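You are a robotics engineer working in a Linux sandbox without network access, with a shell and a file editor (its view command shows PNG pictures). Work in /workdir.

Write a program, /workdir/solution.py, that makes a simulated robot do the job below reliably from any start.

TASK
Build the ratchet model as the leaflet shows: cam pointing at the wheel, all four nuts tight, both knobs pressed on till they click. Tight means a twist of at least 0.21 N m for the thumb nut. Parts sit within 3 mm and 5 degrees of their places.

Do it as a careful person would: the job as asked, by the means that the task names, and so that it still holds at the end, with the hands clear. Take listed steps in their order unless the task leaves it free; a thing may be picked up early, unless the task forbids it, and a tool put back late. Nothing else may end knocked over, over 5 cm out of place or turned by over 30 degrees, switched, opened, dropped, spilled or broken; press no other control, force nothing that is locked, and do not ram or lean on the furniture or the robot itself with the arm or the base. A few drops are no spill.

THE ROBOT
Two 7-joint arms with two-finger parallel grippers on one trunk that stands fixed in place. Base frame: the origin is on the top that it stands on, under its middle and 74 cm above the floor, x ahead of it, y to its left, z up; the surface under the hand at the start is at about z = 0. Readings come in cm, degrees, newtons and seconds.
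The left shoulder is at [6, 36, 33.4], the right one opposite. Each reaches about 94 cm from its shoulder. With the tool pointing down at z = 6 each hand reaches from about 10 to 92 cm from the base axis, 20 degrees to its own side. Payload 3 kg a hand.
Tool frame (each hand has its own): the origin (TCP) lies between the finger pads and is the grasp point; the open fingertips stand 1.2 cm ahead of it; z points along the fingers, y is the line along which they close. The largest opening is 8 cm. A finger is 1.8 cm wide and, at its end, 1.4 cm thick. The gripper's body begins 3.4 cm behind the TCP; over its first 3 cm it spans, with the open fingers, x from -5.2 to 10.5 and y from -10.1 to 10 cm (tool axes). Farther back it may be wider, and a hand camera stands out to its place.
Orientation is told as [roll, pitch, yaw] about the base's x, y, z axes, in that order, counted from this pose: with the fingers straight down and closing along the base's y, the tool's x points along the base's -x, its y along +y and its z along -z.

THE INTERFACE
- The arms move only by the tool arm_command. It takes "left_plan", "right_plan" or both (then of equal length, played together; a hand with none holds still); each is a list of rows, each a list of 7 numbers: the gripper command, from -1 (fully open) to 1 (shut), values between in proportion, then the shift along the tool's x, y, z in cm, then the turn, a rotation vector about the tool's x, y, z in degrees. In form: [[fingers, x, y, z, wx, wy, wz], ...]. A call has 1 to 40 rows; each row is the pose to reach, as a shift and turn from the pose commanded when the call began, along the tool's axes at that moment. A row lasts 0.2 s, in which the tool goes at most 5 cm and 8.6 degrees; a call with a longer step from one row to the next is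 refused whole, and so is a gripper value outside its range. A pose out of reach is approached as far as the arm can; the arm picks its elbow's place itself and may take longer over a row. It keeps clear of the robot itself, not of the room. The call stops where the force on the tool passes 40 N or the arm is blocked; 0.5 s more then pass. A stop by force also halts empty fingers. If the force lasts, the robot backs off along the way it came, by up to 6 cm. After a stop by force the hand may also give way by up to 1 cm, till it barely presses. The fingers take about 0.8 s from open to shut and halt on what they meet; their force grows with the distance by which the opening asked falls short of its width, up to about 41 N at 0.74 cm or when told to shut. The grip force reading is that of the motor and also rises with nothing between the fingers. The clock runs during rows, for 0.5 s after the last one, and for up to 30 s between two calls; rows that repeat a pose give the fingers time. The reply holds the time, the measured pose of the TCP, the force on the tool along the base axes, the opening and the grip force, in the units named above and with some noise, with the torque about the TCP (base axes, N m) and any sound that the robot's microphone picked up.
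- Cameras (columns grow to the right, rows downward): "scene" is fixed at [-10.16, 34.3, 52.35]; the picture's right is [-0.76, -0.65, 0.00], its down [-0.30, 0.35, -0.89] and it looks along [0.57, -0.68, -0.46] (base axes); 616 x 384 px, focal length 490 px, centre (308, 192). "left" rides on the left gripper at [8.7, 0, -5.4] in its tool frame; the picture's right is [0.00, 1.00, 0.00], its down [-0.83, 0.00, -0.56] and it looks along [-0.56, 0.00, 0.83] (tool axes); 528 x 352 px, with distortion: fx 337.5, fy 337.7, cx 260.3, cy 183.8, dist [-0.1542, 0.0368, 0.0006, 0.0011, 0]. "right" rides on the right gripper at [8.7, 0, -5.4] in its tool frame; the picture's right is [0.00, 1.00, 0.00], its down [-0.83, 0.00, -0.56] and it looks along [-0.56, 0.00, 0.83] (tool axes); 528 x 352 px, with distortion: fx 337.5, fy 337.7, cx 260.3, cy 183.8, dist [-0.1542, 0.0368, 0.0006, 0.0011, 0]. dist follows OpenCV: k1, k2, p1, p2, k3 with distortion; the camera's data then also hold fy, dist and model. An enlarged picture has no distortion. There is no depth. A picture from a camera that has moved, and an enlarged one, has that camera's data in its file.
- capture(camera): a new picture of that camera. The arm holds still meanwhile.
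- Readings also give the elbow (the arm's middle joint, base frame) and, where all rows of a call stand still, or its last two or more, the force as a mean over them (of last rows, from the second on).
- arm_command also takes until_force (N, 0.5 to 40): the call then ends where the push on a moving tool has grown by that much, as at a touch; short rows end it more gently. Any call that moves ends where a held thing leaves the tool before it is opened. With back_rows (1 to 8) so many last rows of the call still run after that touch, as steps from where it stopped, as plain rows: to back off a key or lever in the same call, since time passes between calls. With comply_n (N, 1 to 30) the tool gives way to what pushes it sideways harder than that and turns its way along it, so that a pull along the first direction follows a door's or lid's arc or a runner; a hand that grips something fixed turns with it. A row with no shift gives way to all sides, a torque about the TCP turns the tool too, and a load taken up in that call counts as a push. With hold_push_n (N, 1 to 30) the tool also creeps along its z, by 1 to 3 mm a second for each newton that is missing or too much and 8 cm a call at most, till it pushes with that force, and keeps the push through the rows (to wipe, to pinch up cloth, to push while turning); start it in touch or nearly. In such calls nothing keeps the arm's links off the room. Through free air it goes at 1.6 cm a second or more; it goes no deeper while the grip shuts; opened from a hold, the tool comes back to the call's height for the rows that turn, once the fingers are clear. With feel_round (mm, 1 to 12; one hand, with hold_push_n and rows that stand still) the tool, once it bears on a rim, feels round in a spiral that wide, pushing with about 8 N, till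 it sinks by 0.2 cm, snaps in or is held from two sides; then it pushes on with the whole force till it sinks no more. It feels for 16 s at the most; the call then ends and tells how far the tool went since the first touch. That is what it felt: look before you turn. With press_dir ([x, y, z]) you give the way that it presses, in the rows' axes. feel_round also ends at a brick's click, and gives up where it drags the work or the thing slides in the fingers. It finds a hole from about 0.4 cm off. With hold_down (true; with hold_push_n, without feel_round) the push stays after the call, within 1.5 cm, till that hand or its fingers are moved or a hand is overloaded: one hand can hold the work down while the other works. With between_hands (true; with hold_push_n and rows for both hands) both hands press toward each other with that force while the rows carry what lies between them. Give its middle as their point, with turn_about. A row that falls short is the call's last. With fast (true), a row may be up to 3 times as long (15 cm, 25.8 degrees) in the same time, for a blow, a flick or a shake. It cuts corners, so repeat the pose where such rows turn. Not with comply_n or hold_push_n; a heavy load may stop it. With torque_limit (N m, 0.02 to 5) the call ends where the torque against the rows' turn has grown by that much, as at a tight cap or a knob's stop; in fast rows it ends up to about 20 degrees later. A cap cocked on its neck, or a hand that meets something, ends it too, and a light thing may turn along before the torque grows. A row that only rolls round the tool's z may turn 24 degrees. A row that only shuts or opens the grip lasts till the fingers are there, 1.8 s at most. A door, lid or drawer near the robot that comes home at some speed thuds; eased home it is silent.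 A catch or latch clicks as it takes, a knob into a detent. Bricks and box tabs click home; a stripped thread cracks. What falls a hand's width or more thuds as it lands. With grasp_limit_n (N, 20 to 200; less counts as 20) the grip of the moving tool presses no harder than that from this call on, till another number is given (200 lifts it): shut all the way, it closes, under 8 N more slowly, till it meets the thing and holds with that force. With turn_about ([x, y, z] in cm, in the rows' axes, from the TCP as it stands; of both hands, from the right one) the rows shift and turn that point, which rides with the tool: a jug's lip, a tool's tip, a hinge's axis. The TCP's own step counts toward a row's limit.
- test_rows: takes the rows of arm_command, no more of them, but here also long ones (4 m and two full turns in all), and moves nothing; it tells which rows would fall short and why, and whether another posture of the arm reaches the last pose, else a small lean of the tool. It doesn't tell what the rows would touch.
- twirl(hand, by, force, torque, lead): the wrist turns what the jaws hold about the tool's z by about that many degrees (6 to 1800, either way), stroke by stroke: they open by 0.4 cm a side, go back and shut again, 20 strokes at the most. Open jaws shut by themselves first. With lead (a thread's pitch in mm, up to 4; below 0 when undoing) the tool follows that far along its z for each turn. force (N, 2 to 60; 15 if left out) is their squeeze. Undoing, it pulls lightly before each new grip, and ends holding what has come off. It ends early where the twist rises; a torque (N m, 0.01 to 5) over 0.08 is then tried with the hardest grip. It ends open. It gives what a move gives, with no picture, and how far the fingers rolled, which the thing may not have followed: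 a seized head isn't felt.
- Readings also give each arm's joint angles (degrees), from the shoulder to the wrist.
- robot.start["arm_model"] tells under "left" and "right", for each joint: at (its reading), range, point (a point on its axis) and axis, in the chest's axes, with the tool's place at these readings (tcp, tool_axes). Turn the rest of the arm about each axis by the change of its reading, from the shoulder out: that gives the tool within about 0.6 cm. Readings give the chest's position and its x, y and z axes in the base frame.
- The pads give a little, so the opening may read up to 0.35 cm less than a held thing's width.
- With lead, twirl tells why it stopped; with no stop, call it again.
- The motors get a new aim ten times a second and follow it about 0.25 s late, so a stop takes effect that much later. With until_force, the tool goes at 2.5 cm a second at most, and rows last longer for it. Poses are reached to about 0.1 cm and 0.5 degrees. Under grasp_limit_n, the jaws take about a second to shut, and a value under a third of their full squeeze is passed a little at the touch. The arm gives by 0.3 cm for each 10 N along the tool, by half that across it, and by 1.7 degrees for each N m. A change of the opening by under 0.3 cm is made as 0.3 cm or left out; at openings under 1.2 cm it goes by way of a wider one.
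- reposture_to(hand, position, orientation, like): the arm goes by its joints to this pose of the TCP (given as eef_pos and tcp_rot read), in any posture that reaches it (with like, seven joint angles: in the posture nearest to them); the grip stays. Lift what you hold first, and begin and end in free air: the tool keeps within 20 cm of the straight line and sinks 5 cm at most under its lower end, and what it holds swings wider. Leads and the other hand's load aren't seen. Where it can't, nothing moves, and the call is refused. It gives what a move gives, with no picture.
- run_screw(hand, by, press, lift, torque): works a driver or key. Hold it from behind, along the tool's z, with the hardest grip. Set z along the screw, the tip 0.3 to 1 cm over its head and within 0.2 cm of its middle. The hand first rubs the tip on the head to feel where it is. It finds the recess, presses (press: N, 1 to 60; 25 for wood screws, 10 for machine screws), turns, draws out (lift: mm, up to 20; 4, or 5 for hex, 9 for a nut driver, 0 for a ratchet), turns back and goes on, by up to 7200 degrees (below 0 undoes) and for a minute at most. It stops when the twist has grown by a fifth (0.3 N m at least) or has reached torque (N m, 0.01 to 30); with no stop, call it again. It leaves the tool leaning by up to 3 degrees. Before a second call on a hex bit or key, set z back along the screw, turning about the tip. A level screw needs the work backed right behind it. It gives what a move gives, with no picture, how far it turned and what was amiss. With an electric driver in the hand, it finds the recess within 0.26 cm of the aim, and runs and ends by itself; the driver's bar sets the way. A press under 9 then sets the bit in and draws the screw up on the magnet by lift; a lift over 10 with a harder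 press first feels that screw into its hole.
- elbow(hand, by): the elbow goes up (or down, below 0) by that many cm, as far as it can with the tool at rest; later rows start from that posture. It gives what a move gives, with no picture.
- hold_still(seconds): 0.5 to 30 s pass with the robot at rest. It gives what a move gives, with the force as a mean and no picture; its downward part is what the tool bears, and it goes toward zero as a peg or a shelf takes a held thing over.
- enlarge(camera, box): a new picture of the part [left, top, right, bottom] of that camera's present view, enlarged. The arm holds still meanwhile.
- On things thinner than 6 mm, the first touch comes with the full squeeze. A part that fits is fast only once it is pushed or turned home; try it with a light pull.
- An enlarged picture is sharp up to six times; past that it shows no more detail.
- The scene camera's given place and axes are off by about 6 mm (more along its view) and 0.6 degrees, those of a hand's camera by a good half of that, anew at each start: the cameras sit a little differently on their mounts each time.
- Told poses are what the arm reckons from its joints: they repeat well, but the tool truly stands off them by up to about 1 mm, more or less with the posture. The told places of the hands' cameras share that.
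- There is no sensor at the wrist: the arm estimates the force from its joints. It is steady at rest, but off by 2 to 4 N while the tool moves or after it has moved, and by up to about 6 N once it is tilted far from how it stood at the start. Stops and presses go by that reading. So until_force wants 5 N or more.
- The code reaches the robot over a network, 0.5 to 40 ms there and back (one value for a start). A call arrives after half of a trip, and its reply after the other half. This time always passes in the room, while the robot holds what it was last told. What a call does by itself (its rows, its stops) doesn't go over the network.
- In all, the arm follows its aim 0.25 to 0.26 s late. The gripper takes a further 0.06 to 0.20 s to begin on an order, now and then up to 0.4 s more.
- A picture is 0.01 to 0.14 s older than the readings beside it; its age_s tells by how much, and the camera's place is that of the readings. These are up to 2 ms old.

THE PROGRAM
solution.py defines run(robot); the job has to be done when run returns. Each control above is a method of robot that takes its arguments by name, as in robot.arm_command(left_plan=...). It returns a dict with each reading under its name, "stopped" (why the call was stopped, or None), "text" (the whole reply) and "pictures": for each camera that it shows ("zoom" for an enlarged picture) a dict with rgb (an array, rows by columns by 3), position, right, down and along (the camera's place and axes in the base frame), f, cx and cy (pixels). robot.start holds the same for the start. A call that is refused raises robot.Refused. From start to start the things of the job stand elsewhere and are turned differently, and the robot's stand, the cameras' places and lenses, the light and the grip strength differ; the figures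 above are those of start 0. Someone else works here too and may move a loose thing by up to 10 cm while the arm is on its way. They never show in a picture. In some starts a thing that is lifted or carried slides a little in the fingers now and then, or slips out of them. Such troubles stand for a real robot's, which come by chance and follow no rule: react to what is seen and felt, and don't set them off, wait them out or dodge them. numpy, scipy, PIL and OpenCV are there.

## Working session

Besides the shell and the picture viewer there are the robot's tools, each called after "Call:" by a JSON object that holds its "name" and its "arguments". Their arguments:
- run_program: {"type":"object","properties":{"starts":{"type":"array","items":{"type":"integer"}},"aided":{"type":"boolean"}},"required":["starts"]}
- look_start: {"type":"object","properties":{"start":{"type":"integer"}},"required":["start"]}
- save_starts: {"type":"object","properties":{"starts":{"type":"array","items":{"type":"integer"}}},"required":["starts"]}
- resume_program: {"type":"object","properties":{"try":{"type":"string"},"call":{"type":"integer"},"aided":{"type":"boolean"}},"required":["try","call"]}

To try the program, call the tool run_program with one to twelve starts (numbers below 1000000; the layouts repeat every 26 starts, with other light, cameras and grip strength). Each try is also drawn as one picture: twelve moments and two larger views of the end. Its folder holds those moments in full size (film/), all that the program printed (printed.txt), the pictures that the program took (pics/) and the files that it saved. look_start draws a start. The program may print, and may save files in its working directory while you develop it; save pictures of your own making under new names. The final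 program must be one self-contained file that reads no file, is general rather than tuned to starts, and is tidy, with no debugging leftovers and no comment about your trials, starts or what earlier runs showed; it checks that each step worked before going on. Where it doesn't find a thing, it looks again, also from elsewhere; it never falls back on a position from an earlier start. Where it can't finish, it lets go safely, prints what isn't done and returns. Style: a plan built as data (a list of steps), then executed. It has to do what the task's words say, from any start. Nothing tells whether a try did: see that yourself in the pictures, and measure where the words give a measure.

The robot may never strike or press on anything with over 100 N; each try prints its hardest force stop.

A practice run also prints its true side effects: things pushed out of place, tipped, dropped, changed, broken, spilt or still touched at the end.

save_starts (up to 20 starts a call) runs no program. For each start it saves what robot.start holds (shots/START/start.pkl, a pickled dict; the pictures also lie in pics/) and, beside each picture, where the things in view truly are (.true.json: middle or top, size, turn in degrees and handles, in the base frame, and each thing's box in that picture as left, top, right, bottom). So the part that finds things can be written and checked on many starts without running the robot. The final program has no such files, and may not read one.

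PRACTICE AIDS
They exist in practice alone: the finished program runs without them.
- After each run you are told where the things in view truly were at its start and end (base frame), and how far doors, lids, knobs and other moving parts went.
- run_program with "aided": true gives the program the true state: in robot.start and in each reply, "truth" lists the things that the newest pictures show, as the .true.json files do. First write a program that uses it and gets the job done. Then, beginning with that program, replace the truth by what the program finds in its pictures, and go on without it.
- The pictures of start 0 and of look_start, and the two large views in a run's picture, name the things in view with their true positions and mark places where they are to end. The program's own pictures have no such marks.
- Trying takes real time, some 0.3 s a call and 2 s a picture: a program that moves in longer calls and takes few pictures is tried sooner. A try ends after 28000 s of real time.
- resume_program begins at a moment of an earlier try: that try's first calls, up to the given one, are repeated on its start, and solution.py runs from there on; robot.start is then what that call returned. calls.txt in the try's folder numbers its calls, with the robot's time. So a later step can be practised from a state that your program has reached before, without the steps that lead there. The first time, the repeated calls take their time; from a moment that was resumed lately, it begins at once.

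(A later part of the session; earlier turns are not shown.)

```bash
cd /workdir; cat src/4_arm* src/5_views*
```

```text
# ---------------------------------------------------------------- the arms

SHOULDERS = {"right": (6, -36), "left": (6, 36)}
LINKS = [(0, 33.3, 0), (0, 0, -90), (0, 31.6, 90), (8.25, 0, 90), (-8.25, 38.4, -90), (0, 0, 90), (8.8, 0, 90)]
JOINT_LOW = np.array([-164.0, -99.0, -164.0, -174.0, -164.0, 1.0, -164.0])
JOINT_HIGH = np.array([164.0, 99.0, 164.0, -6.0, 164.0, 213.0, 164.0])
JOINT_WEIGHT = np.array([1.0, 1.0, 0.8, 0.8, 0.5, 0.5, 0.25])
HAND = 8
LINK_BALLS = {    # balls that cover each link, in its own frame
    0: [(0, 0, 3, 7.5), (-7, 3, 3, 7.5), (-7, -3, 3, 7.5), (0, 0, 10, 6.2), (-6, 0, 8, 7)],
    1: balls_along((0, 0, -17), (0, -3, -6), 6.0, 3),
    2: balls_along((0, 0, -7), (0, 0, 7), 6.2, 3) + balls_along((0, -7, 4), (0, -19, 0), 6.0, 3),
    3: balls_along((0, 0, -10), (4, 3, -4), 5.8, 3),
    4: balls_along((0, 0, -6.5), (0, 0, 6.5), 5.9, 3) + balls_along((-4, 4, 3), (-8.25, 10, 0), 5.8, 2),
    5: balls_along((0, 0, -24), (0, 3, -19), 5.8, 2) + balls_along((0, 7, -15), (0, 9, -5), 3.6, 4)
    + balls_along((0, 8, 0), (0, 0, 0), 5.2, 3),
    6: balls_along((8.8, 3.5, 0), (8.8, -1, 0), 5.0, 2),
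    7: [(0, 0, 7, 4.7), (4.5, 4.5, 8.3, 3)],
    HAND: balls_along((0, -7.5, -6.6), (0, 7.5, -6.6), 3.5, 6) + balls_along((0, -4.8, -0.5), (0, 4.8, -0.5), 1.8, 3)
    + [(8.7, 0, -6.2, 2.5), (5, 0, -8.5, 2), (-3.8, 0, -6.4, 2.2)]}
GUARD_BALLS = {    # the robot refuses a posture in which those of the wrist and hand meet those of the shoulder
    0: balls_along((0, 0, 3), (1, 0.6, 11.8), 7.8, 4),
    1: balls_along((0.3, 0.6, -20.8), (-2.4, -2.4, -6), 7.1, 6),
    2: balls_along((0, -3.9, -10), (0, -4.1, 9.8), 7.0, 7) + balls_along((0.6, -6.5, 2.3), (0.2, -18.8, -0.7), 6.0, 5),
    5: balls_along((-0.3, 8.1, 0.7), (0, 0, 0), 5.3, 4),
    6: balls_along((7.9, 5.2, 0), (10.3, -0.9, 0), 3.1, 3) + balls_along((0, 0, 1), (8, 0, 0), 4.0, 4),
    7: balls_along((0, 0, 7), (7.8, 4.9, 4.7), 1.1, 4),
    HAND: balls_along((0, -7.5, -5.8), (0, 7.4, -5.7), 4.7, 6) + balls_along((10.9, -0.9, -8), (5, 0, -8.5), 1.1, 3)
    + balls_along((-1.7, -4.6, 1.3), (-1, 4.5, 0.6), 3.6, 4)}
(BALL_LINK, BALLS), (GUARD_LINK, GUARDS) = (
    (np.repeat(list(table), list(map(len, table.values()))), np.vstack(list(table.values())))
    for table in (LINK_BALLS, GUARD_BALLS))
OPEN = 8.0
FINGERTIP = 1.2
TRAVEL_GAP = 2.5


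def link_step(index, angle):
    offset, rise, twist = LINKS[index]
    ca, sa = round(np.cos(np.radians(twist))), round(np.sin(np.radians(twist)))
    c, s = np.cos(np.radians(angle)), np.sin(np.radians(angle))
    step = np.zeros(np.shape(angle) + (4, 4))
    step[..., 0, 0], step[..., 0, 1], step[..., 0, 3], step[..., 3, 3] = c, -s, offset, 1
    step[..., 1, 0], step[..., 1, 1], step[..., 1, 2], step[..., 1, 3] = s * ca, c * ca, -sa, -sa * rise
    step[..., 2, 0], step[..., 2, 1], step[..., 2, 2], step[..., 2, 3] = s * sa, c * sa, ca, ca * rise
    return step


def hand_prisms(opening):
    """The fingers, the gripper's body and what is mounted on it, in the tool frame."""
    fingers = [brick(0.9, thick / 2, low, high, y=side * (opening + thick) / 2) for side in (1, -1)
               for thick, low, high in ((1.5, -0.6, FINGERTIP), (2.1, -2.0, -0.6), (2.7, -3.4, -2.0))]
    return fingers + [brick(2.2, 10.2, -10, -3.4), brick(1.3, 1.6, -8.1, -4.7, x=-3.9),
                      brick(1.8, 1.8, -8.0, -4.6, x=8.7)]


@cache
def hand_points(opening):
    """Points all over the faces of the hand that look towards the work."""
    points = []
    for prism in hand_prisms(opening):
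        xs, ys = (np.linspace(a, b, int((b - a) / 0.55) + 2) for a, b in zip(prism.outline[2], prism.outline[0]))
        points += itertools.product(xs, ys, [prism.high])
        points += itertools.product(xs[[0, -1]], ys[::2], [prism.low, (prism.low + prism.high) / 2])
    return np.array(points)


class Chain:
    """The kinematics of one arm.  Joint angles are counted as the links' table counts them."""

    def __init__(self, side):
        right = side == "right"
        self.signs = np.array([1, 1, 1, -1, 1, -1, 1] if right else [-1, 1, -1, -1, -1, -1, -1], float)
        self.zeros = np.array([0, 0, 0, 0, 0, 180, 45 if right else -45], float)
        self.foot = pose((*SHOULDERS[side], 0.1))
        self.flange = upright(0, 0, 20.7, 135 if right else -135)

    def frames(self, joints):
        frames = [np.broadcast_to(self.foot, joints.shape[:-1] + (4, 4))]
        for index in range(7):
            frames.append(frames[-1] @ link_step(index, joints[..., index]))
        return np.stack(frames + [frames[-1] @ self.flange], -3)

    def tool(self, joints):
        return self.frames(joints)[..., HAND, :, :]

    def balls(self, joints, links=BALL_LINK, balls=BALLS):
        frames = np.take(self.frames(joints), links, -3)
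        return (frames[..., :3, :3] @ balls[:, :3, None])[..., 0] + frames[..., :3, 3]

    def postures(self, tool):
        """All postures that reach a pose, sampled along the last joint."""
        q7 = np.arange(-162, 163, 3.0)
        wrist = inverse(self.foot) @ tool @ inverse(self.flange) @ inverse(link_step(6, q7))
        sx, sy, sz = (inverse(wrist) @ [0, 0, LINKS[0][1], 1])[:, :3].T
        jog, upper, fore = LINKS[3][0], LINKS[2][1], LINKS[4][1]
        a, b = np.hypot(jog, upper), np.hypot(jog, fore)
        with np.errstate(invalid="ignore"):
            q4 = (np.arccos((a * a + b * b - sx * sx - sy * sy - sz * sz) / (2 * a * b))
                  - np.pi - np.arctan(jog / upper) - np.arctan(jog / fore))
            across = jog - jog * np.cos(q4) - upper * np.sin(q4)
            spread = np.arccos((jog * np.sin(q4) - upper * np.cos(q4) - fore) / np.hypot(sx, sy))
        found = []
        for bend, flip in itertools.product((1, -1), repeat=2):
            q6 = np.arctan2(sx, sy) + bend * spread
            q5 = np.arctan2(sz / across, (np.cos(q6) * sx - np.sin(q6) * sy) / across)
            middle = np.degrees([q4, q5, q6])
            middle[2] = (middle[2] + 70) % 360 - 70
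            forearm = link_step(3, middle[0]) @ link_step(4, middle[1]) @ link_step(5, middle[2])
            axes = flip * wrist[:, :3, :3] @ forearm[:, :3, :3].transpose(0, 2, 1)
            shoulder = np.degrees([np.arctan2(axes[:, 1, 2], axes[:, 0, 2]),
                                   flip * np.arccos(np.clip(flip * axes[:, 2, 2], -1, 1)),
                                   np.arctan2(axes[:, 2, 1], -axes[:, 2, 0])])
            found.append(np.vstack([shoulder, middle, q7]).T)
        found = np.vstack(found)
        return found[joint_margin(found) >= 0]

    def follow(self, joints, shift):
        """From each of some postures: those on the way when the tool is shifted straight, and whether it gets there."""
        start, count, path = self.tool(joints), int(length(shift).max()) + 1, [joints]
        for share in np.minimum(np.arange(1, count + 2) / count, 1):
            frames = self.frames(path[-1])
            now, axes = frames[:, HAND], frames[:, 1:HAND, :3, 2]
            rates = np.concatenate([np.cross(axes, now[:, None, :3, 3] - frames[:, 1:HAND, :3, 3]), axes], -1)
            twist = Rotation.from_matrix(start[:, :3, :3] @ np.swapaxes(now[:, :3, :3], 1, 2)).as_rotvec()
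            error = np.c_[start[:, :3, 3] + share * np.asarray(shift) - now[:, :3, 3], twist]
            change = rates @ np.linalg.solve(np.swapaxes(rates, 1, 2) @ rates + 1e-6 * np.eye(6), error[..., None])
            path.append(path[-1] + np.degrees(change[..., 0]))
        path = np.array(path)
        steps = np.abs(np.diff(path, axis=0)).max(-1)
        return path, (steps.max(0) < 8) & (steps[-1] < 1) & (joint_margin(path).min(0) > 1.5)


def joint_margin(joints):
    return np.minimum(joints - JOINT_LOW, JOINT_HIGH - joints).min(-1)


def ball_gaps(centres, radii, others, other_radii):
    """The least gap between two sets of balls, for each posture."""
    squares = ((centres ** 2).sum(-1)[..., None] + (others ** 2).sum(-1)[..., None, :]
               - 2 * centres @ np.swapaxes(others, -1, -2))
    return (np.sqrt(np.maximum(squares, 0)) - radii[:, None] - other_radii).min((-1, -2))


class Arm:
    """One arm: where it stands, where it may go, and its moves."""

    def __init__(self, robot, side, room):
        self.robot, self.side, self.room, self.chain = robot, side, room, Chain(side)
        self.rest = np.array([0, -45, 0, -95, 0, 60, 45.0] if side == "right" else [75, -25, 0, -110, 0, 85, 0.0])
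        self.other = None
        self.load, self.grip = None, None    # the thing in the fingers and its pose in the tool frame
        self.fingers = -1.0
        self.failed = []    # tool poses at which something went wrong
        self.caution = 0.0  # what is added to the robot's own guard after a refusal
        self.random = np.random.default_rng(0)
        self.read(robot.start)

    def read(self, reply):
        def reading(name):
            return np.array(reply[f"{self.side}_{name}"], float)
        self.tool = pose(reading("eef_pos") - (0, 0, self.room.level), turn("xyz", reading("tcp_rot")) @ FINGERS_DOWN)
        self.joints = reading("joint angles") * self.chain.signs + self.chain.zeros
        self.width, self.force, self.twist = float(reading("grip_width")), reading("ft_force"), reading("torque")[2]
        if self.load:
            self.load.frame = self.tool @ self.grip
        return reply

    def gap(self, joints, working=False, other=None, laden=True):
        """The least room round the arm in each posture.  At work, the hand may come near the table."""
        if not joints.size:
            return np.zeros(0)
        links, balls = BALL_LINK, BALLS
        if self.load and laden and not working:
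            extra = np.array([(*carry(self.grip, (*xy, prism.low + 0.5)), 1.0) for prism in self.load.kind.prisms
                              for xy in prism.outline[::len(prism.outline) // 4]])
            links, balls = np.r_[links, [HAND] * len(extra)], np.vstack([balls, extra])
        centres, radii = self.chain.balls(joints, links, balls), balls[:, 3]
        height_on_link = np.where(links == 2, -balls[:, 1], 0)
        moving = (links > 2) | (height_on_link > 10)
        exposed = moving & ((links < HAND) | (not working))
        other = self.other.joints if other is None else other
        guards, outer = self.chain.balls(joints, GUARD_LINK, GUARDS), GUARD_LINK > 2
        other_balls, other_guards = self.other.chain.balls(other), self.other.chain.balls(other, GUARD_LINK, GUARDS)

        def between(these, those):
            return ball_gaps(centres[..., these, :], radii[these], centres[..., those, :], radii[those])
        return np.min([
            (self.room.to_table(centres[..., exposed, :]) - radii[exposed]).min(-1),
            (self.room.to_walls(centres[..., exposed, :]) - radii[exposed]).min(-1),
            ball_gaps(centres[..., exposed, :], radii[exposed], MAST[:, :3], MAST[:, 3]),
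            ball_gaps(centres[..., moving, :], radii[moving], other_balls, BALLS[:, 3]) - (1.0 if working else 4.6),
            ball_gaps(guards[..., outer, :], GUARDS[outer, 3], other_guards, GUARDS[:, 3]) - 0.5 - self.caution,
            ball_gaps(guards[..., outer, :], GUARDS[outer, 3], guards[..., ~outer, :], GUARDS[~outer, 3]) - self.caution,
            between(links == HAND, links < 3),
            between(links == HAND, (links > 2) & (links < 6)) + 1.5], axis=0)

    def awkwardness(self, joints, gaps):
        """Low for postures that are plain, roomy, away from the joints' ends and near the present one."""
        return (0.05 * np.abs(joints - self.joints) @ JOINT_WEIGHT + 0.1 * np.abs(joints[..., 2])
                + 0.05 * np.abs(joints[..., 4]) + 2 * np.maximum(10 - joint_margin(joints), 0)
                + np.maximum(joints[..., 3] + 45, 0) + 8 * np.maximum(4 - gaps, 0))

    def rises(self, joints, lift):
        """From each of some postures at work: the posture after a lift into free air, and how awkward that is (inf: no way)."""
        hovers, costs, lift = joints.copy(), np.full(len(joints), np.inf), np.broadcast_to(lift, (len(joints), 3))
        roomy = np.flatnonzero(self.gap(joints, working=True, other=self.other.rest) > 0.5)
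        if len(roomy):
            path, possible = self.chain.follow(joints[roomy], lift[roomy])
            path, roomy = path[::-3, possible], roomy[possible]
        if len(roomy):
            gaps = self.gap(np.vstack([path, joints[None, roomy]]), working=True, other=self.other.rest).min(0)
            free = (gaps > 0.3) & (self.gap(path[0], other=self.other.rest, laden=False) > 0.3)
            hovers[roomy], swing = path[0], np.abs(path[0] - joints[roomy]).max(1) / length(lift[roomy])
            costs[roomy] = np.where(free, self.awkwardness(joints[roomy], gaps) + swing, np.inf)
        return hovers, costs

    def route(self, goal, room=TRAVEL_GAP):
        """A free path of straight legs in joint space: direct, or by two trees grown towards each other."""
        ends = np.array([self.joints, goal])
        end_gaps = self.gap(ends) - 0.3

        def span(a, b):
            return length((a - b) * JOINT_WEIGHT)

        def free(a, b):
            steps = np.linspace(a, b, int(span(a, b) / 2) + 2)
            needed = np.minimum(room, (end_gaps + 0.05 * span(steps[:, None], ends)).min(1))
            return (self.gap(steps) >= needed).all()

        def sprouts(root):
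            """The first paths of a tree: those on which the tool is drawn straight out of a corner."""
            yield [root]
            shifts = np.array(list(itertools.product((-16, 0, 16), (-8, 0, 8), (1, 12))))
            for steps in self.chain.follow(np.tile(root, (len(shifts), 1)), shifts)[0][4::4].swapaxes(0, 1):
                path = [root]
                for step in steps:
                    if joint_margin(step) < 2 or not free(path[-1], step):
                        break
                    path = path + [step]
                    yield path

        if free(*ends):
            return [goal]
        trees = [list(sprouts(end)) for end in ends]    # each tree is the list of its paths from the root
        for attempt in range(600):
            tree, other = trees[attempt % 2], trees[1 - attempt % 2]
            share = self.random.random()
            aim = share * ends[0] + (1 - share) * ends[1] + self.random.normal(0, 20 + attempt / 5, 7)
            aim = np.clip(aim, JOINT_LOW + 5, JOINT_HIGH - 5)
            near = min(tree, key=lambda path: span(path[-1], aim))
            aim = near[-1] + (aim - near[-1]) * min(1, self.random.uniform(10, 60) / span(aim, near[-1]))
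            if not free(near[-1], aim):
                continue
            tree.append(near + [aim])
            facing = min(other, key=lambda path: span(path[-1], aim))
            if free(aim, facing[-1]):
                path = (tree[-1] + facing[::-1])[::-1 if attempt % 2 else 1]
                legs = [0]
                while legs[-1] < len(path) - 1:
                    legs.append(next((k for k in range(len(path) - 1, legs[-1] + 1, -1)
                                      if free(path[legs[-1]], path[k])), legs[-1] + 1))
                return [path[k] for k in legs[1:]]
        if room > 1:
            return self.route(goal, room * 0.55)
        raise Refusal("no free path")

    def swing(self, start, end):
        """Follow a leg, in pieces that the arm accepts and on which the tool stays near a straight line."""
        tools = self.chain.tool(np.linspace(start, end, 9))
        places = tools[:, :3, 3]
        if (length(places - np.linspace(places[0], places[-1], 9)).max() < 12
                and places[:, 2].min() > places[[0, -1], 2].min() - 3):
            angles = Rotation.from_matrix(tools[-1, :3, :3] @ FINGERS_DOWN).as_euler("xyz", degrees=True)
            try:
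                reply = self.call("reposture_to", hand=self.side, position=(places[-1] + (0, 0, self.room.level)).tolist(),
                                  orientation=angles.tolist(), like=((end - self.chain.zeros) * self.chain.signs).tolist())
            except Refusal:
                if np.abs(end - start).max() < 10:
                    raise
            else:
                if reply["stopped"]:
                    raise Trouble(f"the {self.side} arm was stopped on its way")
                return
        self.swing(start, (start + end) / 2)
        self.swing((start + end) / 2, end)

    def travel(self, goal, tolerance=1):
        """Go through free air to a posture."""
        if np.abs(goal - self.joints).max() > tolerance:
            for start, end in itertools.pairwise([self.joints] + self.route(goal)):
                self.swing(start, end)

    def go(self, tools):
        """Go through free air to whichever of some tool poses suits the arm best."""
        joints = np.vstack([self.chain.postures(tool) for tool in tools])
        gaps = self.gap(joints)
        joints, gaps = joints[gaps > TRAVEL_GAP], gaps[gaps > TRAVEL_GAP]
        trouble = Trouble("out of reach")
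        for best in np.argsort(self.awkwardness(joints, gaps))[:60:20]:
            try:
                self.travel(joints[best])
                return self.settle()
            except Trouble as refusal:
                trouble = refusal
        raise trouble

    def call(self, control, **arguments):
        try:
            reply = self.other.read(self.read(getattr(self.robot, control)(**arguments)))
        except self.robot.Refused as refusal:
            raise Refusal(f"{control} was refused: {refusal}") from refusal
        if self.load and (self.width < 0.3 or "left the tool" in reply["text"]):
            thing, self.load = self.load, None
            raise Slipped(thing)
        return reply

    def play(self, steps, **guards):
        """Send rows of shifts and turns in the tool's axes, with the fingers as they are."""
        reply = self.call("arm_command", **{f"{self.side}_plan": [[self.fingers, *map(float, step)] for step in steps]}, **guards)
        if "out of reach" in reply["text"]:
            raise Refusal(f"the {self.side} hand fell short")
        return reply

    def move(self, goal, step=2.5, **guards):
        """Take the tool straight to a pose, at so many cm a row."""
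        way = unscrew(inverse(self.tool) @ goal)
        count = int(np.clip(max(length(way[:3]) / step, length(way[3:]) / 7) + 1, 1, 39))
        return self.play([way * min(row / count, 1) for row in range(1, count + 2)], **guards)

    def shift(self, by, **options):
        return self.move(pose(by) @ self.tool, **options)

    def roll(self, degrees, advance=0.0, **guards):
        """Turn the tool about its own axis, and shift it along that axis."""
        count = int(abs(degrees) / 23) + 1
        return self.play(np.linspace(0, (0, 0, advance, 0, 0, degrees), count + 1)[1:], **guards)

    def spin(self, degrees):
        """Turn the last joint alone."""
        joints = self.joints + np.eye(7)[6] * degrees
        self.swing(self.joints, joints)

    def set_fingers(self, opening):
        self.fingers = float(1 - 2 * np.clip(opening / OPEN, 0, 1))
        return self.play(np.zeros((2, 6)))

    def settle(self):
        return self.call("hold_still", seconds=0.5)


# ---------------------------------------------------------------- the hand cameras

LENS = pose((8.66, 0, -5.35), np.array([[0, 1, 0], [-0.8268, 0, -0.5625], [-0.5625, 0, 0.8268]]).T)

TINTS = {    # hue (degrees) and saturation of the parts' colours, with the table taken as grey
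    "cream": (-15, 55, 0.075, 0.26), "bronze": (-3, 38, 0.24, 0.85), "yellow": (10, 48, 0.85, 9),
    "green": (60, 140, 0.2, 9), "red": (-42, -8, 0.55, 9), "purple": (-105, -46, 0.22, 9)}


class View:
    """An undistorted picture and the place it was taken from."""

    def __init__(self, picture, camera):
        arm = camera.arm
        self.camera, self.told, self.opening = camera, raised(arm.tool, arm.room.level), arm.width
        self.joints, self.other_joints = arm.joints, arm.other.joints
        self.rgb = np.asarray(picture["rgb"])
        self.size = np.array(self.rgb.shape[1::-1])
        self.focal, self.middle = picture["f"], np.array([picture["cx"], picture["cy"]]) - 0.5

    @property
    def tool(self):
        return raised(self.told, -self.camera.arm.room.level)

    @property
    def frame(self):
        return self.tool @ LENS @ screw(self.camera.mount)

    def project(self, points, frame=None):
        local = carry(inverse(self.frame if frame is None else frame), points)
        return local[..., :2] / np.maximum(local[..., 2:], 0.1) * self.focal + self.middle

    def on_level(self, pixels, height):
        frame, pixels = self.frame, np.asarray(pixels, float)
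        rays = np.concatenate([(pixels - self.middle) / self.focal, np.ones_like(pixels[..., :1])], -1) @ frame[:3, :3].T
        return frame[:3, 3] + rays * (height - frame[2, 3]) / rays[..., 2:]

    def aimed_at(self):
        """Where the camera's axis meets the table."""
        return self.on_level(self.middle, 0)

    def holds(self, pixels, border=0):
        return ((pixels >= border) & (pixels <= self.size - 1 - border)).all(-1)

    @cached_property
    def smooth(self):
        return cv2.GaussianBlur(self.rgb.astype(np.float32), (0, 0), 1.0)

    @cached_property
    def tones(self):
        """Brightness and two colour differences, all as logarithms."""
        return np.log(self.smooth + 4) @ np.float32([[0.333, 0.707, -0.408], [0.333, 0, 0.816], [0.333, -0.707, -0.408]])

    def evidence(self, colour):
        """How much each pixel speaks for a part of that colour."""
        if colour in ("steel", "black"):
            return self.tones[..., 0] * (1 if colour == "steel" else -1)
        warm, green = np.moveaxis(self.tones[..., 1:] - self.camera.tint, -1, 0)
        hue, saturation = np.degrees(np.arctan2(green, warm)), np.hypot(warm, green)
        first, last, least, most = TINTS[colour]
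        return np.float32((hue > first) & (hue < last) & (saturation > least) & (saturation < most))

    @cached_property
    def unblocked(self):
        """1 where the robot itself is not in the picture."""
        mask, frame, arm = np.ones(self.size[::-1], np.float32), self.frame, self.camera.arm
        for prism in hand_prisms(self.opening)[:6]:
            fill(mask, self.project(carry(self.tool, prism.corners() * (1.1, 1, 1))), 0)
        centres = np.vstack([MAST[:, :3], arm.other.chain.balls(self.other_joints),
                             arm.chain.balls(self.joints)[BALL_LINK < 5]])
        radii = np.r_[MAST[:, 3], BALLS[:, 3], BALLS[BALL_LINK < 5, 3]]
        rim = disc(1, 0, 0).corners([0])
        for centre, radius in zip(centres, radii):
            if carry(inverse(frame), centre)[2] > radius:
                facing = Rotation.align_vectors([centre - frame[:3, 3]], [(0, 0, 1)])[0].as_matrix()
                fill(mask, self.project(carry(pose(centre, facing), rim * radius)), 0)
        return mask


def flatten(views, image_of, points):
    """What the views show at a grid of points: the values, and where there are any."""
    total, count = 0, 0
    for view in views:
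        across, down = np.float32(np.moveaxis(view.project(points), -1, 0))
        seen = cv2.remap(view.unblocked, across, down, cv2.INTER_NEAREST)
        values = cv2.remap(image_of(view), across, down, cv2.INTER_LINEAR, borderMode=cv2.BORDER_REPLICATE)
        total, count = total + (values.T * seen.T).T, count + seen
    return (total.T / np.maximum(count, 1).T).T, count > 0


def grid(corner, cell, cells, level):
    x, y = np.meshgrid(*(start + cell * np.arange(count) for start, count in zip(corner, cells)), indexing="ij")
    return np.stack([x, y, np.full_like(x, level)], -1)


class Camera:
    """The camera on one hand, with the error of its mounting as far as it has been measured."""

    def __init__(self, arm):
        self.arm, self.mount, self.calibrated, self.tint = arm, np.zeros(6), False, None
        self.data = arm.robot.start["pictures"][arm.side]
        self.size = np.array(self.data["rgb"].shape[1::-1])

    def cut(self, box):
        reply = self.arm.robot.enlarge(camera=self.arm.side, box=[int(edge) for edge in box])
        return View(reply["pictures"]["zoom"], self)

    def wide(self):
        return self.cut([0, 0, *self.size])

    def quarters(self):
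        half = self.size * 0.52
        return [self.cut(np.r_[corner, corner + half]) for corner in itertools.product(*zip((0, 0), self.size - half))]

    def close(self, point, radius):
        """An enlargement that shows a ball of that radius round a point."""
        local = carry(inverse(self.arm.tool @ LENS @ screw(self.mount)), point)
        ray, depth = local[:2] / max(local[2], 1), max(local[2], 1)
        k1, k2 = self.data.get("dist", [0, 0])[:2]
        spread = min(ray @ ray, 1)
        middle = (self.data["cx"], self.data["cy"]) + self.data["f"] * ray * (1 + k1 * spread + k2 * spread ** 2)
        half = self.size * np.clip(self.data["f"] * radius / depth / self.size[1], 1 / 12, 1 / 2)
        middle = np.clip(middle, half, self.size - half)
        return self.cut(np.r_[middle - half, middle + half])

    def aim(self, eye, target):
        """Take the camera to a place from which it looks at a point."""
        along = np.subtract(target, eye) / length(np.subtract(target, eye))
        level = Rotation.align_vectors([along], [(0, 0, -1)])[0].as_matrix() @ FINGERS_DOWN
        self.arm.go([pose(eye, level @ turn("z", roll)) @ inverse(LENS) for roll in range(0, 360, 15)])
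```

```bash
cd /workdir; cat src/6_fitting* src/7_scene*
```

```text
# ---------------------------------------------------------------- measuring a part by its edges

ON_TABLE = (1.0, 1.0, 0.03, 0, 0, 10)    # how far a pose may be off: shifts, then turns


def edge_points(kind, eye):
    """Points on a part's edges as seen from a place, all in its own frame: points, directions, shades."""
    rows = []
    for prism in (prism for prism in kind.prisms if prism.drawn):
        middle = prism.outline.mean(0)
        if prism.radius:
            angles = np.linspace(0, 2 * np.pi, int(16 + 28 * prism.radius), endpoint=False)
            spokes = np.c_[np.cos(angles), np.sin(angles)]
            rim = np.c_[middle + prism.radius * spokes, -spokes[:, 1], spokes[:, 0]]
            towards = eye[:2] - middle
            half = np.arccos(min(prism.radius / length(towards), 1))
            sides = np.arctan2(towards[1], towards[0]) + np.array([half, -half])
            uprights = middle + prism.radius * np.c_[np.cos(sides), np.sin(sides)]
        else:
            uprights = prism.outline
            rim = np.array([(*(a + share * (b - a)), *((b - a) / length(b - a)))
                            for a, b in zip(prism.outline, np.roll(prism.outline, -1, axis=0))
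                            for share in np.linspace(0, 1, min(int(length(b - a) / 0.15) + 3, 70))[1:-1]])
        flat = prism.low == prism.high
        rows += [(x, y, prism.low, dx, dy, 0, *prism.shade, 0.15 if flat else 0.01) for x, y, dx, dy in rim]
        rows += [(x - dy * prism.chamfer, y + dx * prism.chamfer, prism.high, dx, dy, 0, 0, 0, 0, 0.01 if prism.chamfer else -0.01)
                 for x, y, dx, dy in rim if not flat]
        rows += [(x, y, z, 0, 0, 1, 0, 0, 0, 0) for z in np.arange(prism.low + 0.2, prism.high - 0.1, 0.15) for x, y in uprights]
    rows = np.array(rows)
    shown = ~hidden(rows[:, :3] + rows[:, 9:] * (0, 0, 1), eye, kind.prisms, -0.04)
    return rows[shown, :3], rows[shown, 3:6], rows[shown, 6:9]


def hidden(points, eye, prisms, margin):
    """Which points cannot be seen from a place because of the prisms, grown by a margin."""
    result, rays = np.zeros(len(points), bool), eye - points
    for prism in (prism for prism in prisms if prism.high > prism.low and not prism.clear):
        normals, limits = prism.faces
        limits = limits + np.r_[np.full(len(limits) - 2, margin), max(margin, 0), 0]
        speeds = rays @ normals.T + 1e-12
        crossings = (limits - points @ normals.T) / speeds
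        result |= np.where(speeds < 0, crossings, 0).max(1).clip(0) < np.where(speeds > 0, crossings, 1).min(1).clip(None, 1)
    return result


@dataclass
class Edges:
    """Edges found in one view near those of the drawing."""
    view: View
    points: np.ndarray
    pixels: np.ndarray
    normals: np.ndarray
    scales: np.ndarray     # cm per pixel
    strong: np.ndarray
    share: float           # of the drawing's edges that the view can show
    votes: np.ndarray      # for an edge at each half pixel across the drawing's

    def misses(self, frame, camera_frame=None):
        offsets = self.view.project(carry(frame, self.points), camera_frame) - self.pixels
        return (offsets * self.normals).sum(1) * self.scales


def find_edges(view, kind, frame, others, reach):
    eye = view.frame[:3, 3]
    points, directions, shades = edge_points(kind, carry(inverse(frame), eye))
    places = carry(frame, points)
    pixels = view.project(places)
    in_tool = carry(inverse(view.tool), np.vstack([places, eye]))
    shown = view.holds(pixels, 4) & ~hidden(in_tool[:-1], in_tool[-1], hand_prisms(view.opening)[:6], 0.1)
    for other in others:
        if length(other.frame[:2, 3] - frame[:2, 3]) < 20:
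            back = inverse(other.frame)
            shown &= ~hidden(carry(back, places + (0, 0, 0.2)), carry(back, eye), other.kind.prisms, 0.15)
    along = view.project(carry(frame, points + 0.01 * directions)) - pixels
    scales = length(places - eye) / view.focal
    shown &= length(along) * scales > 0.002
    points, pixels, along, scales, shades = (rows[shown] for rows in (points, pixels, along, scales, shades))
    along = along / length(along)[:, None]
    normals = np.c_[along[:, 1], -along[:, 0]]    # they point into a figure that is seen from above
    width = max(reach / scales.mean(), 3) if len(points) else 3
    steps = np.arange(-width - 1.5, width + 1.6, 0.5)
    samples = (pixels[:, None, None] + steps[:, None, None] * normals[:, None, None]
               + np.linspace(-3, 3, 4)[:, None] * along[:, None, None])
    profiles = np.stack([ndimage.map_coordinates(view.smooth[..., k], [samples[..., 1], samples[..., 0]], order=1,
                                                 mode="nearest").mean(-1) for k in range(3)], -1)
    slopes = profiles[:, 6:] - profiles[:, :-6]
    strength = np.where(shades.any(1)[:, None], (slopes * shades[:, None]).sum(-1), length(slopes))
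    strength = strength / (profiles.mean((1, 2))[:, None] + 20)
    steps, rows = steps[3:-3], np.arange(len(points))
    peaks = (strength[:, 1:-1] >= strength[:, :-2]) & (strength[:, 1:-1] > strength[:, 2:])
    best = (peaks * np.sqrt(strength[:, 1:-1].clip(0)) * np.exp(-(steps[1:-1] / width) ** 2)).argmax(1) + 1
    before, top, after = (strength[rows, best + k] for k in (-1, 0, 1))
    offsets = steps[best] + (0.25 * (before - after) / np.minimum(before - 2 * top + after, -1e-9)).clip(-0.5, 0.5)
    votes = ndimage.grey_dilation(peaks * np.sqrt(strength[:, 1:-1].clip(0.03, 0.25) - 0.03), size=(1, 5))
    return Edges(view, points, pixels + offsets[:, None] * normals, normals, scales,
                 peaks[rows, best - 1] & (top > 0.06), shown.mean(), ndimage.gaussian_filter1d(votes, 2, mode="constant"))


def nudged(frame, change, pivot):
    """A pose shifted and turned along the axes of another."""
    return pivot @ screw(change) @ inverse(pivot) @ frame


def best_shift(kind, frame, views, others, reach, tool=None):
    """The pose within a reach at which most of a part's edges are met: on its level, or between a tool's fingers."""
    along = np.linspace(-reach, reach, 25)
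    if tool is None:
        pivot, turns = pose(frame[:3, 3]), np.degrees(along[::2] / kind.reach) if kind.closing else [0]
        trials = np.array([(x, y, 0, 0, 0, yaw) for x in along for y in along for yaw in turns])
    else:
        pivot, turns = tool, np.linspace(-1, 1, 13) * min(15, 60 / kind.extent)
        trials = np.array([(x, 0, z, 0, pitch, 0) for x in along for z in along for pitch in turns])
    scores = -1e-3 * length(trials)
    for edges in (find_edges(view, kind, frame, others, 1.5 * reach) for view in views):
        rates = np.array([edges.misses(nudged(frame, 0.01 * unit, pivot)) - edges.misses(frame) for unit in np.eye(6)])
        count = edges.votes.shape[1]
        index = np.rint(count / 2 - 0.5 + 200 * trials @ rates / edges.scales).astype(int).clip(0, count - 1)
        scores += edges.votes[np.arange(len(edges.points)), index].sum(1)
    return nudged(frame, trials[scores.argmax()], pivot)


@dataclass
class Match:
    kind: Kind
    frame: np.ndarray
    support: float    # the share of the visible edges that were found where the drawing has them
    shown: float
    score: float = 0.0


def refine(kind, frame, views, others=(), slack=ON_TABLE, reaches=(0.4, 0.2, 0.1), tool=None, mount_slack=np.zeros(6)):
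    """Fit a part's pose, and if wanted the camera's mounting, to the edges in some views."""
    camera, slack = views[0].camera, np.r_[slack, mount_slack]
    free, first_mount, state = np.flatnonzero(slack), camera.mount.copy(), np.zeros(12)

    def placed(values):
        return nudged(frame, values[:6], pose(frame[:3, 3]) if tool is None else tool)

    def misses(values):
        lens = LENS @ screw(first_mount + values[6:])
        return np.concatenate([edges.misses(placed(values), edges.view.tool @ lens) for edges in found])

    for reach in reaches:
        found = [find_edges(view, kind, placed(state), others, reach) for view in views]
        strong, scales = (np.concatenate([getattr(edges, name) for edges in found]) for name in ("strong", "scales"))
        if strong.sum() < 12:
            return Match(kind, frame, 0.0, 0.0)
        noise = np.hypot(0.015, 0.5 * scales)
        for softness in (reach, reach / 2, reach / 4, reach / 4):
            errors = misses(state)
            jacobian = np.stack([misses(state + 1e-3 * np.eye(12)[k]) - errors for k in free], 1) / 1e-3
            weights = strong / (1 + (errors / np.hypot(softness, noise)) ** 2) ** 2 / noise ** 2
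            weights = weights * min(1, 60 * len(views) / strong.sum())
            normal = jacobian.T @ (jacobian * weights[:, None]) + np.diag(slack[free] ** -2.0)
            state[free] -= np.linalg.solve(normal, jacobian.T @ (weights * errors) + state[free] / slack[free] ** 2)
        camera.mount = first_mount + state[6:]
    support = (strong & (np.abs(misses(state)) < np.hypot(0.05, 1.2 * scales))).mean()
    return Match(kind, placed(state), support, max(edges.share for edges in found))


def locate(kind, frame, views, others=(), reach=0.6, slack=ON_TABLE, tool=None):
    """Measure a part that lies within a reach of where it is thought to be."""
    start = best_shift(kind, frame, views, others, reach, tool)
    return refine(kind, start, views, others, slack, (max(reach / 4, 0.15), 0.15, 0.1), tool)


# ---------------------------------------------------------------- finding a part by its colour and outline

def sketch(kind, yaw, slant, cell, half):
    """How a part shows in the evidence at its level, seen along a slant (cm aside per cm of height)."""
    image = np.zeros((2 * half + 1,) * 2, np.float32)
    side, top, hole = {"steel": (0, 1, -0.7), "black": (1, 0.6, 1)}.get(kind.colour, (1, 1, 0))

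    def pixels(points):
        points = carry(upright(0, 0, 0, yaw), points)
        return ((points[:, :2] - (points[:, 2:] - kind.level) * slant) / cell + half)[:, ::-1]
    for prism in kind.prisms:
        if prism.own or (prism.drawn and prism.high > prism.low):
            fill(image, pixels(prism.corners()), side * prism.own)
            fill(image, pixels(prism.corners([prism.high])), top * prism.own)
        elif prism.shade == DARKER:
            fill(image, pixels(prism.corners()), hole)
    return cv2.GaussianBlur(image, (0, 0), 0.8)


def likely_places(kind, views, centre, radius, close=True):
    """Poses near a point at which the views look like the part, best first, each with its likeness."""
    cell = (0.08 if close else 0.2) * (2.5 if kind is BASE else 1)
    eye = views[0].frame[:3, 3]
    slant = (eye[:2] - centre[:2]) / (eye[2] - kind.level) * close
    half = int((kind.reach + 0.6 + 1.2 * length(slant) + (kind is BASE)) / cell)
    steps = int(radius / cell)
    points = grid(centre[:2] - (half + steps) * cell, cell, (2 * (half + steps) + 1,) * 2, kind.level)
    evidence, seen = flatten(views, lambda view: view.evidence(kind.colour), points)
    if not seen.any():
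        return []
    evidence = np.float32(np.where(seen, evidence, np.median(evidence[seen])))
    evidence += 0.04 * np.float32(np.indices(seen.shape).sum(0) % 2)
    yaws = range(0, 180 if kind.sign or kind is COVER else 360, 6 if close or kind is BASE else 20) if kind.closing else [0]
    sketches = [sketch(kind, yaw, slant, cell, half) for yaw in yaws]
    scores = np.array([cv2.matchTemplate(evidence, image, cv2.TM_CCOEFF_NORMED) for image in sketches])
    best, places = scores.max(0) * seen[half:-half, half:-half], []
    for i, j in np.argwhere((best == ndimage.maximum_filter(best, int(2.5 / cell))) & (best > 0.45)):
        which = scores[:, i, j].argmax()
        contrast = best[i, j] * evidence[i:i + 2 * half + 1, j:j + 2 * half + 1].std() / sketches[which].std()
        if contrast > (0.08 if kind.colour == "steel" else 0.4):
            places.append((best[i, j], upright(*points[i + half, j + half, :2], 0, yaws[which])))
    return sorted(places, key=lambda place: -place[0])


def sign_strength(kind, frame, views):
    if not kind.sign:
        return 0.0
    colour, points = kind.sign
    values, seen = flatten(views, lambda view: view.evidence(colour), carry(frame, points)[None])
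    return (values * seen).mean()


def recognise(kind, views, centre, radius, others):
    """The best match for this kind among what the views show near a point, or None."""
    matches = []
    for likeness, frame in likely_places(kind, views, centre, radius)[:2]:
        for yaw in {COVER: (0, 180, 12, 192, -12, 168)}.get(kind, (0, 180) if kind.sign else (0,)):
            start = frame @ upright(0, 0, 0, yaw)
            fits = [refine(kind, start, views, others, reaches=(0.6, 0.3, 0.15, 0.1))]
            if fits[0].support < 0.8:
                fits.append(locate(kind, start, views, others, 2.0 if kind is BASE else 0.8))
            for match in fits:
                match.score = match.support + likeness + 2 * sign_strength(kind, match.frame, views)
            matches += fits
    return max(matches, key=lambda match: match.score, default=None)


# ---------------------------------------------------------------- the survey of the table

MAP = grid(CORNER, CELL, CELLS, 0)
WORK_WIDTH = 90.0    # the stretch of table, from the side wall on, that is searched


def table_masks(views):
    """From one place: where bare table shows on the map, where something warmer does, and what shows at all."""
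    tones, seen = flatten(views, lambda view: view.tones, MAP)
    tones = cv2.GaussianBlur(np.float32(tones), (0, 0), 1.3)
    warm, green = np.moveaxis(tones[..., 1:] - views[0].camera.tint, -1, 0)
    even = seen & (length(np.hypot(*np.gradient(tones, axis=(0, 1))) * (1, 1.5, 1.5)) < 0.04) & (warm < 0.2)
    labels, _ = ndimage.label(cv2.morphologyEx(np.uint8(even), cv2.MORPH_OPEN, np.ones((4, 4))))
    wide_and_grey = (grown(np.uint8(labels == 0), 3.5) == 0) & (np.abs(warm) < 0.05) & (np.abs(green) < 0.04)
    return np.isin(labels, labels[wide_and_grey]), seen & (warm > 0.1), seen


def bulky(mask):
    """The parts of a mask that are wider than any loose part."""
    return cv2.morphologyEx(np.uint8(mask), cv2.MORPH_OPEN, np.ones((int(10 / CELL) + 1,) * 2))


def side_wall(bare, warm):
    """The straight line at which the table gives way to the wall on the robot's right."""
    along, best = np.arange(0, 70, 1.0), (0, None)
    for yaw in np.arange(-8, 8.1, 0.5):
        normal, run = turn("z", yaw)[:2, 1], turn("z", yaw)[:2, 0]
        offsets = np.arange(-96, -44, CELL)
        line = offsets[:, None, None] * normal + along[:, None] * run

        def band(mask, distances):
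            return np.mean([at_cells(mask, line + distance * normal) for distance in distances], 0)
        scores = (band(bare, (1.5, 2.5, 3.5)) * band(warm, (-0.25, -1, -3)) * (1 - band(warm, (0.25, 0.75)))).sum(1)
        best = max(best, (scores.max(), (normal, offsets[scores.argmax()] + 0.3)), key=lambda pair: pair[0])
    return best[1] if best[0] > 12 else None


class Scene:
    """What is known about the table, and the looking that keeps it up to date."""

    def __init__(self, room):
        self.room, self.stations, self.sightings = room, [], []

    def things(self, kind):
        return [thing for thing in self.room.things if thing.kind is kind]

    def others(self, thing):
        return [other for other in self.room.things if other is not thing]

    def look_from(self, camera, eye, target):
        camera.aim(eye, target)
        views = camera.quarters()
        if camera.tint is None:
            tones, seen = flatten(views, lambda view: view.tones, grid((14, -46), 0.5, (70, 90), 0))
            colours = tones[seen][:, 1:]
            camera.tint = np.median(colours, 0)
            for reach in (0.1, 0.05, 0.03):
                camera.tint = np.median(colours[length(colours - camera.tint) < reach], 0)
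        return views

    def look_over(self, camera, point, height=40):
        """Pictures of a point and what is round it, from as nearly overhead as the arm allows."""
        towards = np.array([34.0, -20.0]) - point[:2]
        for aside, rise in ((0, 0), (6, 2), (13, 4), (22, 8)):
            try:
                eye = point[:2] + aside * towards / max(length(towards), 1)
                return self.look_from(camera, (*eye, height + rise), (*point[:2], 0))
            except Trouble:
                continue
        raise Trouble("no place to look from")

    def chart(self):
        """Draw the walls and the fixed things into the room from all survey pictures."""
        bare, warm, seen = (np.any(masks, 0) for masks in zip(*map(table_masks, self.stations)))
        wall = side_wall(bare, warm & ~bare) or self.room.walls[0]
        normal, offset = wall
        ahead = np.array([normal[1], -normal[0]])
        beside, before = MAP[..., :2] @ normal - offset, MAP[..., :2] @ ahead
        depth = max(np.percentile(before[bare & (beside > 1) & (beside < 20)], 99.5), 68)
        self.room.walls = [wall, (-ahead, -depth)]
        free = bare | self.footprints() | (beside < 2) | (before < 14) | (~seen & (before < 40) & (beside < 70))
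        fixed = ~free & (grown(bulky(~free), 1.5) > 0)
        fixed = cv2.morphologyEx(np.uint8(fixed & (before < depth)), cv2.MORPH_OPEN, np.ones((15, 15)))
        fronts = np.where(fixed, before, np.inf).min(0)
        edge = np.percentile(np.r_[fronts[(fronts > 45) & (fronts < 60)], 60], 25)
        leaflet = np.abs(ndimage.median_filter(fronts, int(8 / CELL)) - edge) < 1.5    # it stands at the back and leans away
        nearer = np.maximum.accumulate(fixed * (fronts <= 45), axis=0)
        inside = ndimage.distance_transform_edt(nearer) * CELL
        heights = np.maximum(nearer * (3 + 5 * inside), leaflet * (before > edge) * (1 + 2.2 * (before - edge)))
        self.room.fixtures = np.float32(np.minimum(heights, TALLEST))
        self.room.update()

    def footprints(self):
        mask = np.zeros(CELLS, np.uint8)
        for thing in self.room.things:
            for prism in thing.kind.prisms:
                mask |= outline_mask(thing, prism)[0]
        return grown(mask, 1.5) > 0

    def explained(self, view, point, without=None):
        """Whether a point lies, in a view, on a thing that is already known."""
        pixel, margin = view.project(point), 0.5 * view.focal / length(point - view.frame[:3, 3])
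        return any(cv2.pointPolygonTest(cv2.convexHull(np.float32(view.project(carry(thing.frame, prism.corners())))),
                                        tuple(map(float, pixel)), True) > -margin
                   for thing in self.others(without) for prism in thing.kind.prisms)

    def identify(self, camera, views, kind, frame, without=None):
        """Enlarge a likely place and tell which part of that colour stands there."""
        middle = carry(frame, kind.middle)
        views = [camera.close(middle, 7 if kind in (BASE, COVER) else kind.reach + 2.5)] + views * (kind in (BASE, COVER))
        matches = [recognise(rival, views, middle, 2 + length(rival.middle[:2]), self.others(without))
                   for rival in KINDS if rival.colour == kind.colour]
        best = max(filter(None, matches), key=lambda match: match.score, default=None)
        if DEBUG: DEBUG('identify', views, kind, frame, matches)
        return best if best and best.support > 0.55 and best.shown > 0.55 else None

    def candidates(self, views, blocked, kind, without=None):
        fixed = 1 - grown(1 - bulky(blocked & ~self.footprints()), 1.5)
        normal, offset = self.room.walls[0]
        for _, frame in likely_places(kind, views, views[0].aimed_at(), views[0].frame[2, 3], close=False):
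            middle = carry(frame, kind.middle)
            in_area = 0 < middle[0] < 72 and 0 < middle[:2] @ normal - offset < WORK_WIDTH
            if in_area and (kind is BASE or not at_cells(fixed, middle)) and not self.explained(views[0], middle, without):
                yield frame

    def scan(self, camera, views):
        """Add the parts that the views show and that are not known yet."""
        bare, _, seen = table_masks(views)
        for kind in (kind for kind in KINDS if not self.sure_of(kind)):
            for frame in itertools.islice(self.candidates(views, seen & ~bare, kind), kind.count + 2):
                if self.sure_of(kind):
                    break
                match = self.identify(camera, views, kind, frame)
                if match and not self.explained(views[0], carry(match.frame, match.kind.middle)):
                    thing = Thing(match.kind, match.frame, match.support)
                    self.sightings.append((thing, views[0], views[0].project(carry(thing.frame, thing.kind.middle))))
                    self.room.things.append(thing)
                    for doubtful in sorted(self.things(match.kind), key=lambda thing: -thing.support)[match.kind.count:]:
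                        self.room.things.remove(doubtful)

    def sure_of(self, kind):
        return sum(thing.support > 0.7 for thing in self.things(kind)) >= kind.count

    def calibrate(self, camera):
        """Measure the camera's mounting and the table's height, from pictures of the base while only the wrist turns."""
        arm, base, views = camera.arm, self.things(BASE)[0], []
        sweep = np.linspace(-145, 145, 6)
        for lean, height in itertools.product((0, 15, 30, 45), (17, 21)):
            tools = [upright(*base.frame[:2, 3], 0, yaw) @ pose(axes=turn("y", lean)) @ pose((0, 0, height), FINGERS_DOWN)
                     for yaw in range(0, 360, 30)]
            joints = np.vstack([arm.chain.postures(tool) for tool in tools])[::5, None].repeat(len(sweep), 1)
            joints[..., 6] = sweep
            gaps = arm.gap(joints).min(1) if len(joints) else np.zeros(0)
            if (gaps > 2).any():
                break
        else:
            raise Trouble("no room to look at the base")
        for posture in joints[np.argmin(arm.awkwardness(joints[:, 0], gaps) + 1000 * (gaps <= 2))]:
            if views:
                arm.spin(posture[6] - arm.joints[6])
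            else:
                arm.travel(posture)
            arm.settle()
            views.append(camera.wide())
        for start in (base.frame, best_shift(BASE, base.frame, views, self.others(base), 2.0)):
            match = refine(BASE, start, views, self.others(base), (1, 1, 0.03, 0.15, 0.15, 5),
                           (1.2, 0.7, 0.4, 0.2, 0.1), mount_slack=np.full(6, 0.4))
            if DEBUG: DEBUG('calibrate', views, BASE, base.frame, [match])
            if match.support > 0.75:
                break
            camera.mount = np.zeros(6)
        else:
            raise Astray(base)
        rise = match.frame[2, 3] * (not arm.other.camera.calibrated)
        self.room.level += rise
        for each in (arm, arm.other):
            each.chain.foot, each.tool = raised(each.chain.foot, -rise), raised(each.tool, -rise)
        for thing, view, pixel in self.sightings:
            shift = view.on_level(pixel, thing.kind.level) - carry(thing.frame, thing.kind.middle)
            thing.frame = pose(shift) @ thing.frame
        self.move_base(raised(match.frame, -rise))
        camera.calibrated, self.sightings = True, []

    def move_base(self, frame):
        """Note a new pose for the base and for all that is built on it."""
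        base = self.things(BASE)[0]
        base.frame = levelled(frame)
        for thing in self.room.things:
            if thing.seat is not None:
                thing.frame = base.frame @ thing.seat

    def find_base(self, views, guesses=()):
        """Find the base anew, at one of some guessed poses or by its colour."""
        base = self.things(BASE)[0]
        loose = [thing for thing in self.others(base) if thing.seat is None]
        by_colour = [frame @ upright(0, 0, 0, 180 * (frame[0, :2] @ base.frame[0, :2] < 0))
                     for _, frame in likely_places(BASE, views, base.frame[:3, 3], 14)[:2]]
        match = max((locate(BASE, frame, views, loose, 1.5) for frame in (*guesses, *by_colour, base.frame)),
                    key=lambda match: match.support * (match.shown > 0.25))
        if DEBUG: DEBUG('findbase', views, BASE, base.frame, [match])
        if match.support < 0.65:
            raise Astray(base)
        self.move_base(match.frame)

    def review(self, camera, point, doubted=()):
        """Look again round a point: forget the loose things that are gone from there, and add what is new."""
        views = self.look_over(camera, point)
        for thing in [thing for thing in self.room.things if thing.seat is None and thing.kind is not BASE]:
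            if thing in doubted:
                self.room.things.remove(thing)
            elif length(thing.frame[:2, 3] - point[:2]) < 9:
                close = [camera.close(carry(thing.frame, thing.kind.middle), min(thing.kind.reach + 2, 7))]
                match = locate(thing.kind, thing.frame, close, self.others(thing))
                if match.support > 0.55:
                    thing.frame = match.frame
                elif match.shown > 0.7:
                    self.room.things.remove(thing)
        self.scan(camera, views)
        self.room.update()

    def search(self, camera, first, kinds=KINDS):
        """Look all over the table, from a point outwards, until no part of these kinds is missing."""
        normal, offset = self.room.walls[0]
        points = [np.array([x, (offset + beside - x * normal[0]) / normal[1]])
                  for x in (16, 34, 52) for beside in np.arange(8, WORK_WIDTH, 17)]
        for point in sorted(points, key=lambda point: length(point - first[:2])):
            if not set(self.missing()) & set(kinds):
                break
            with suppress(Trouble):
                self.scan(camera, self.look_over(camera, point))
                self.room.update()

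    def missing(self):
        return [kind for kind in KINDS if len(self.things(kind)) < kind.count]
```

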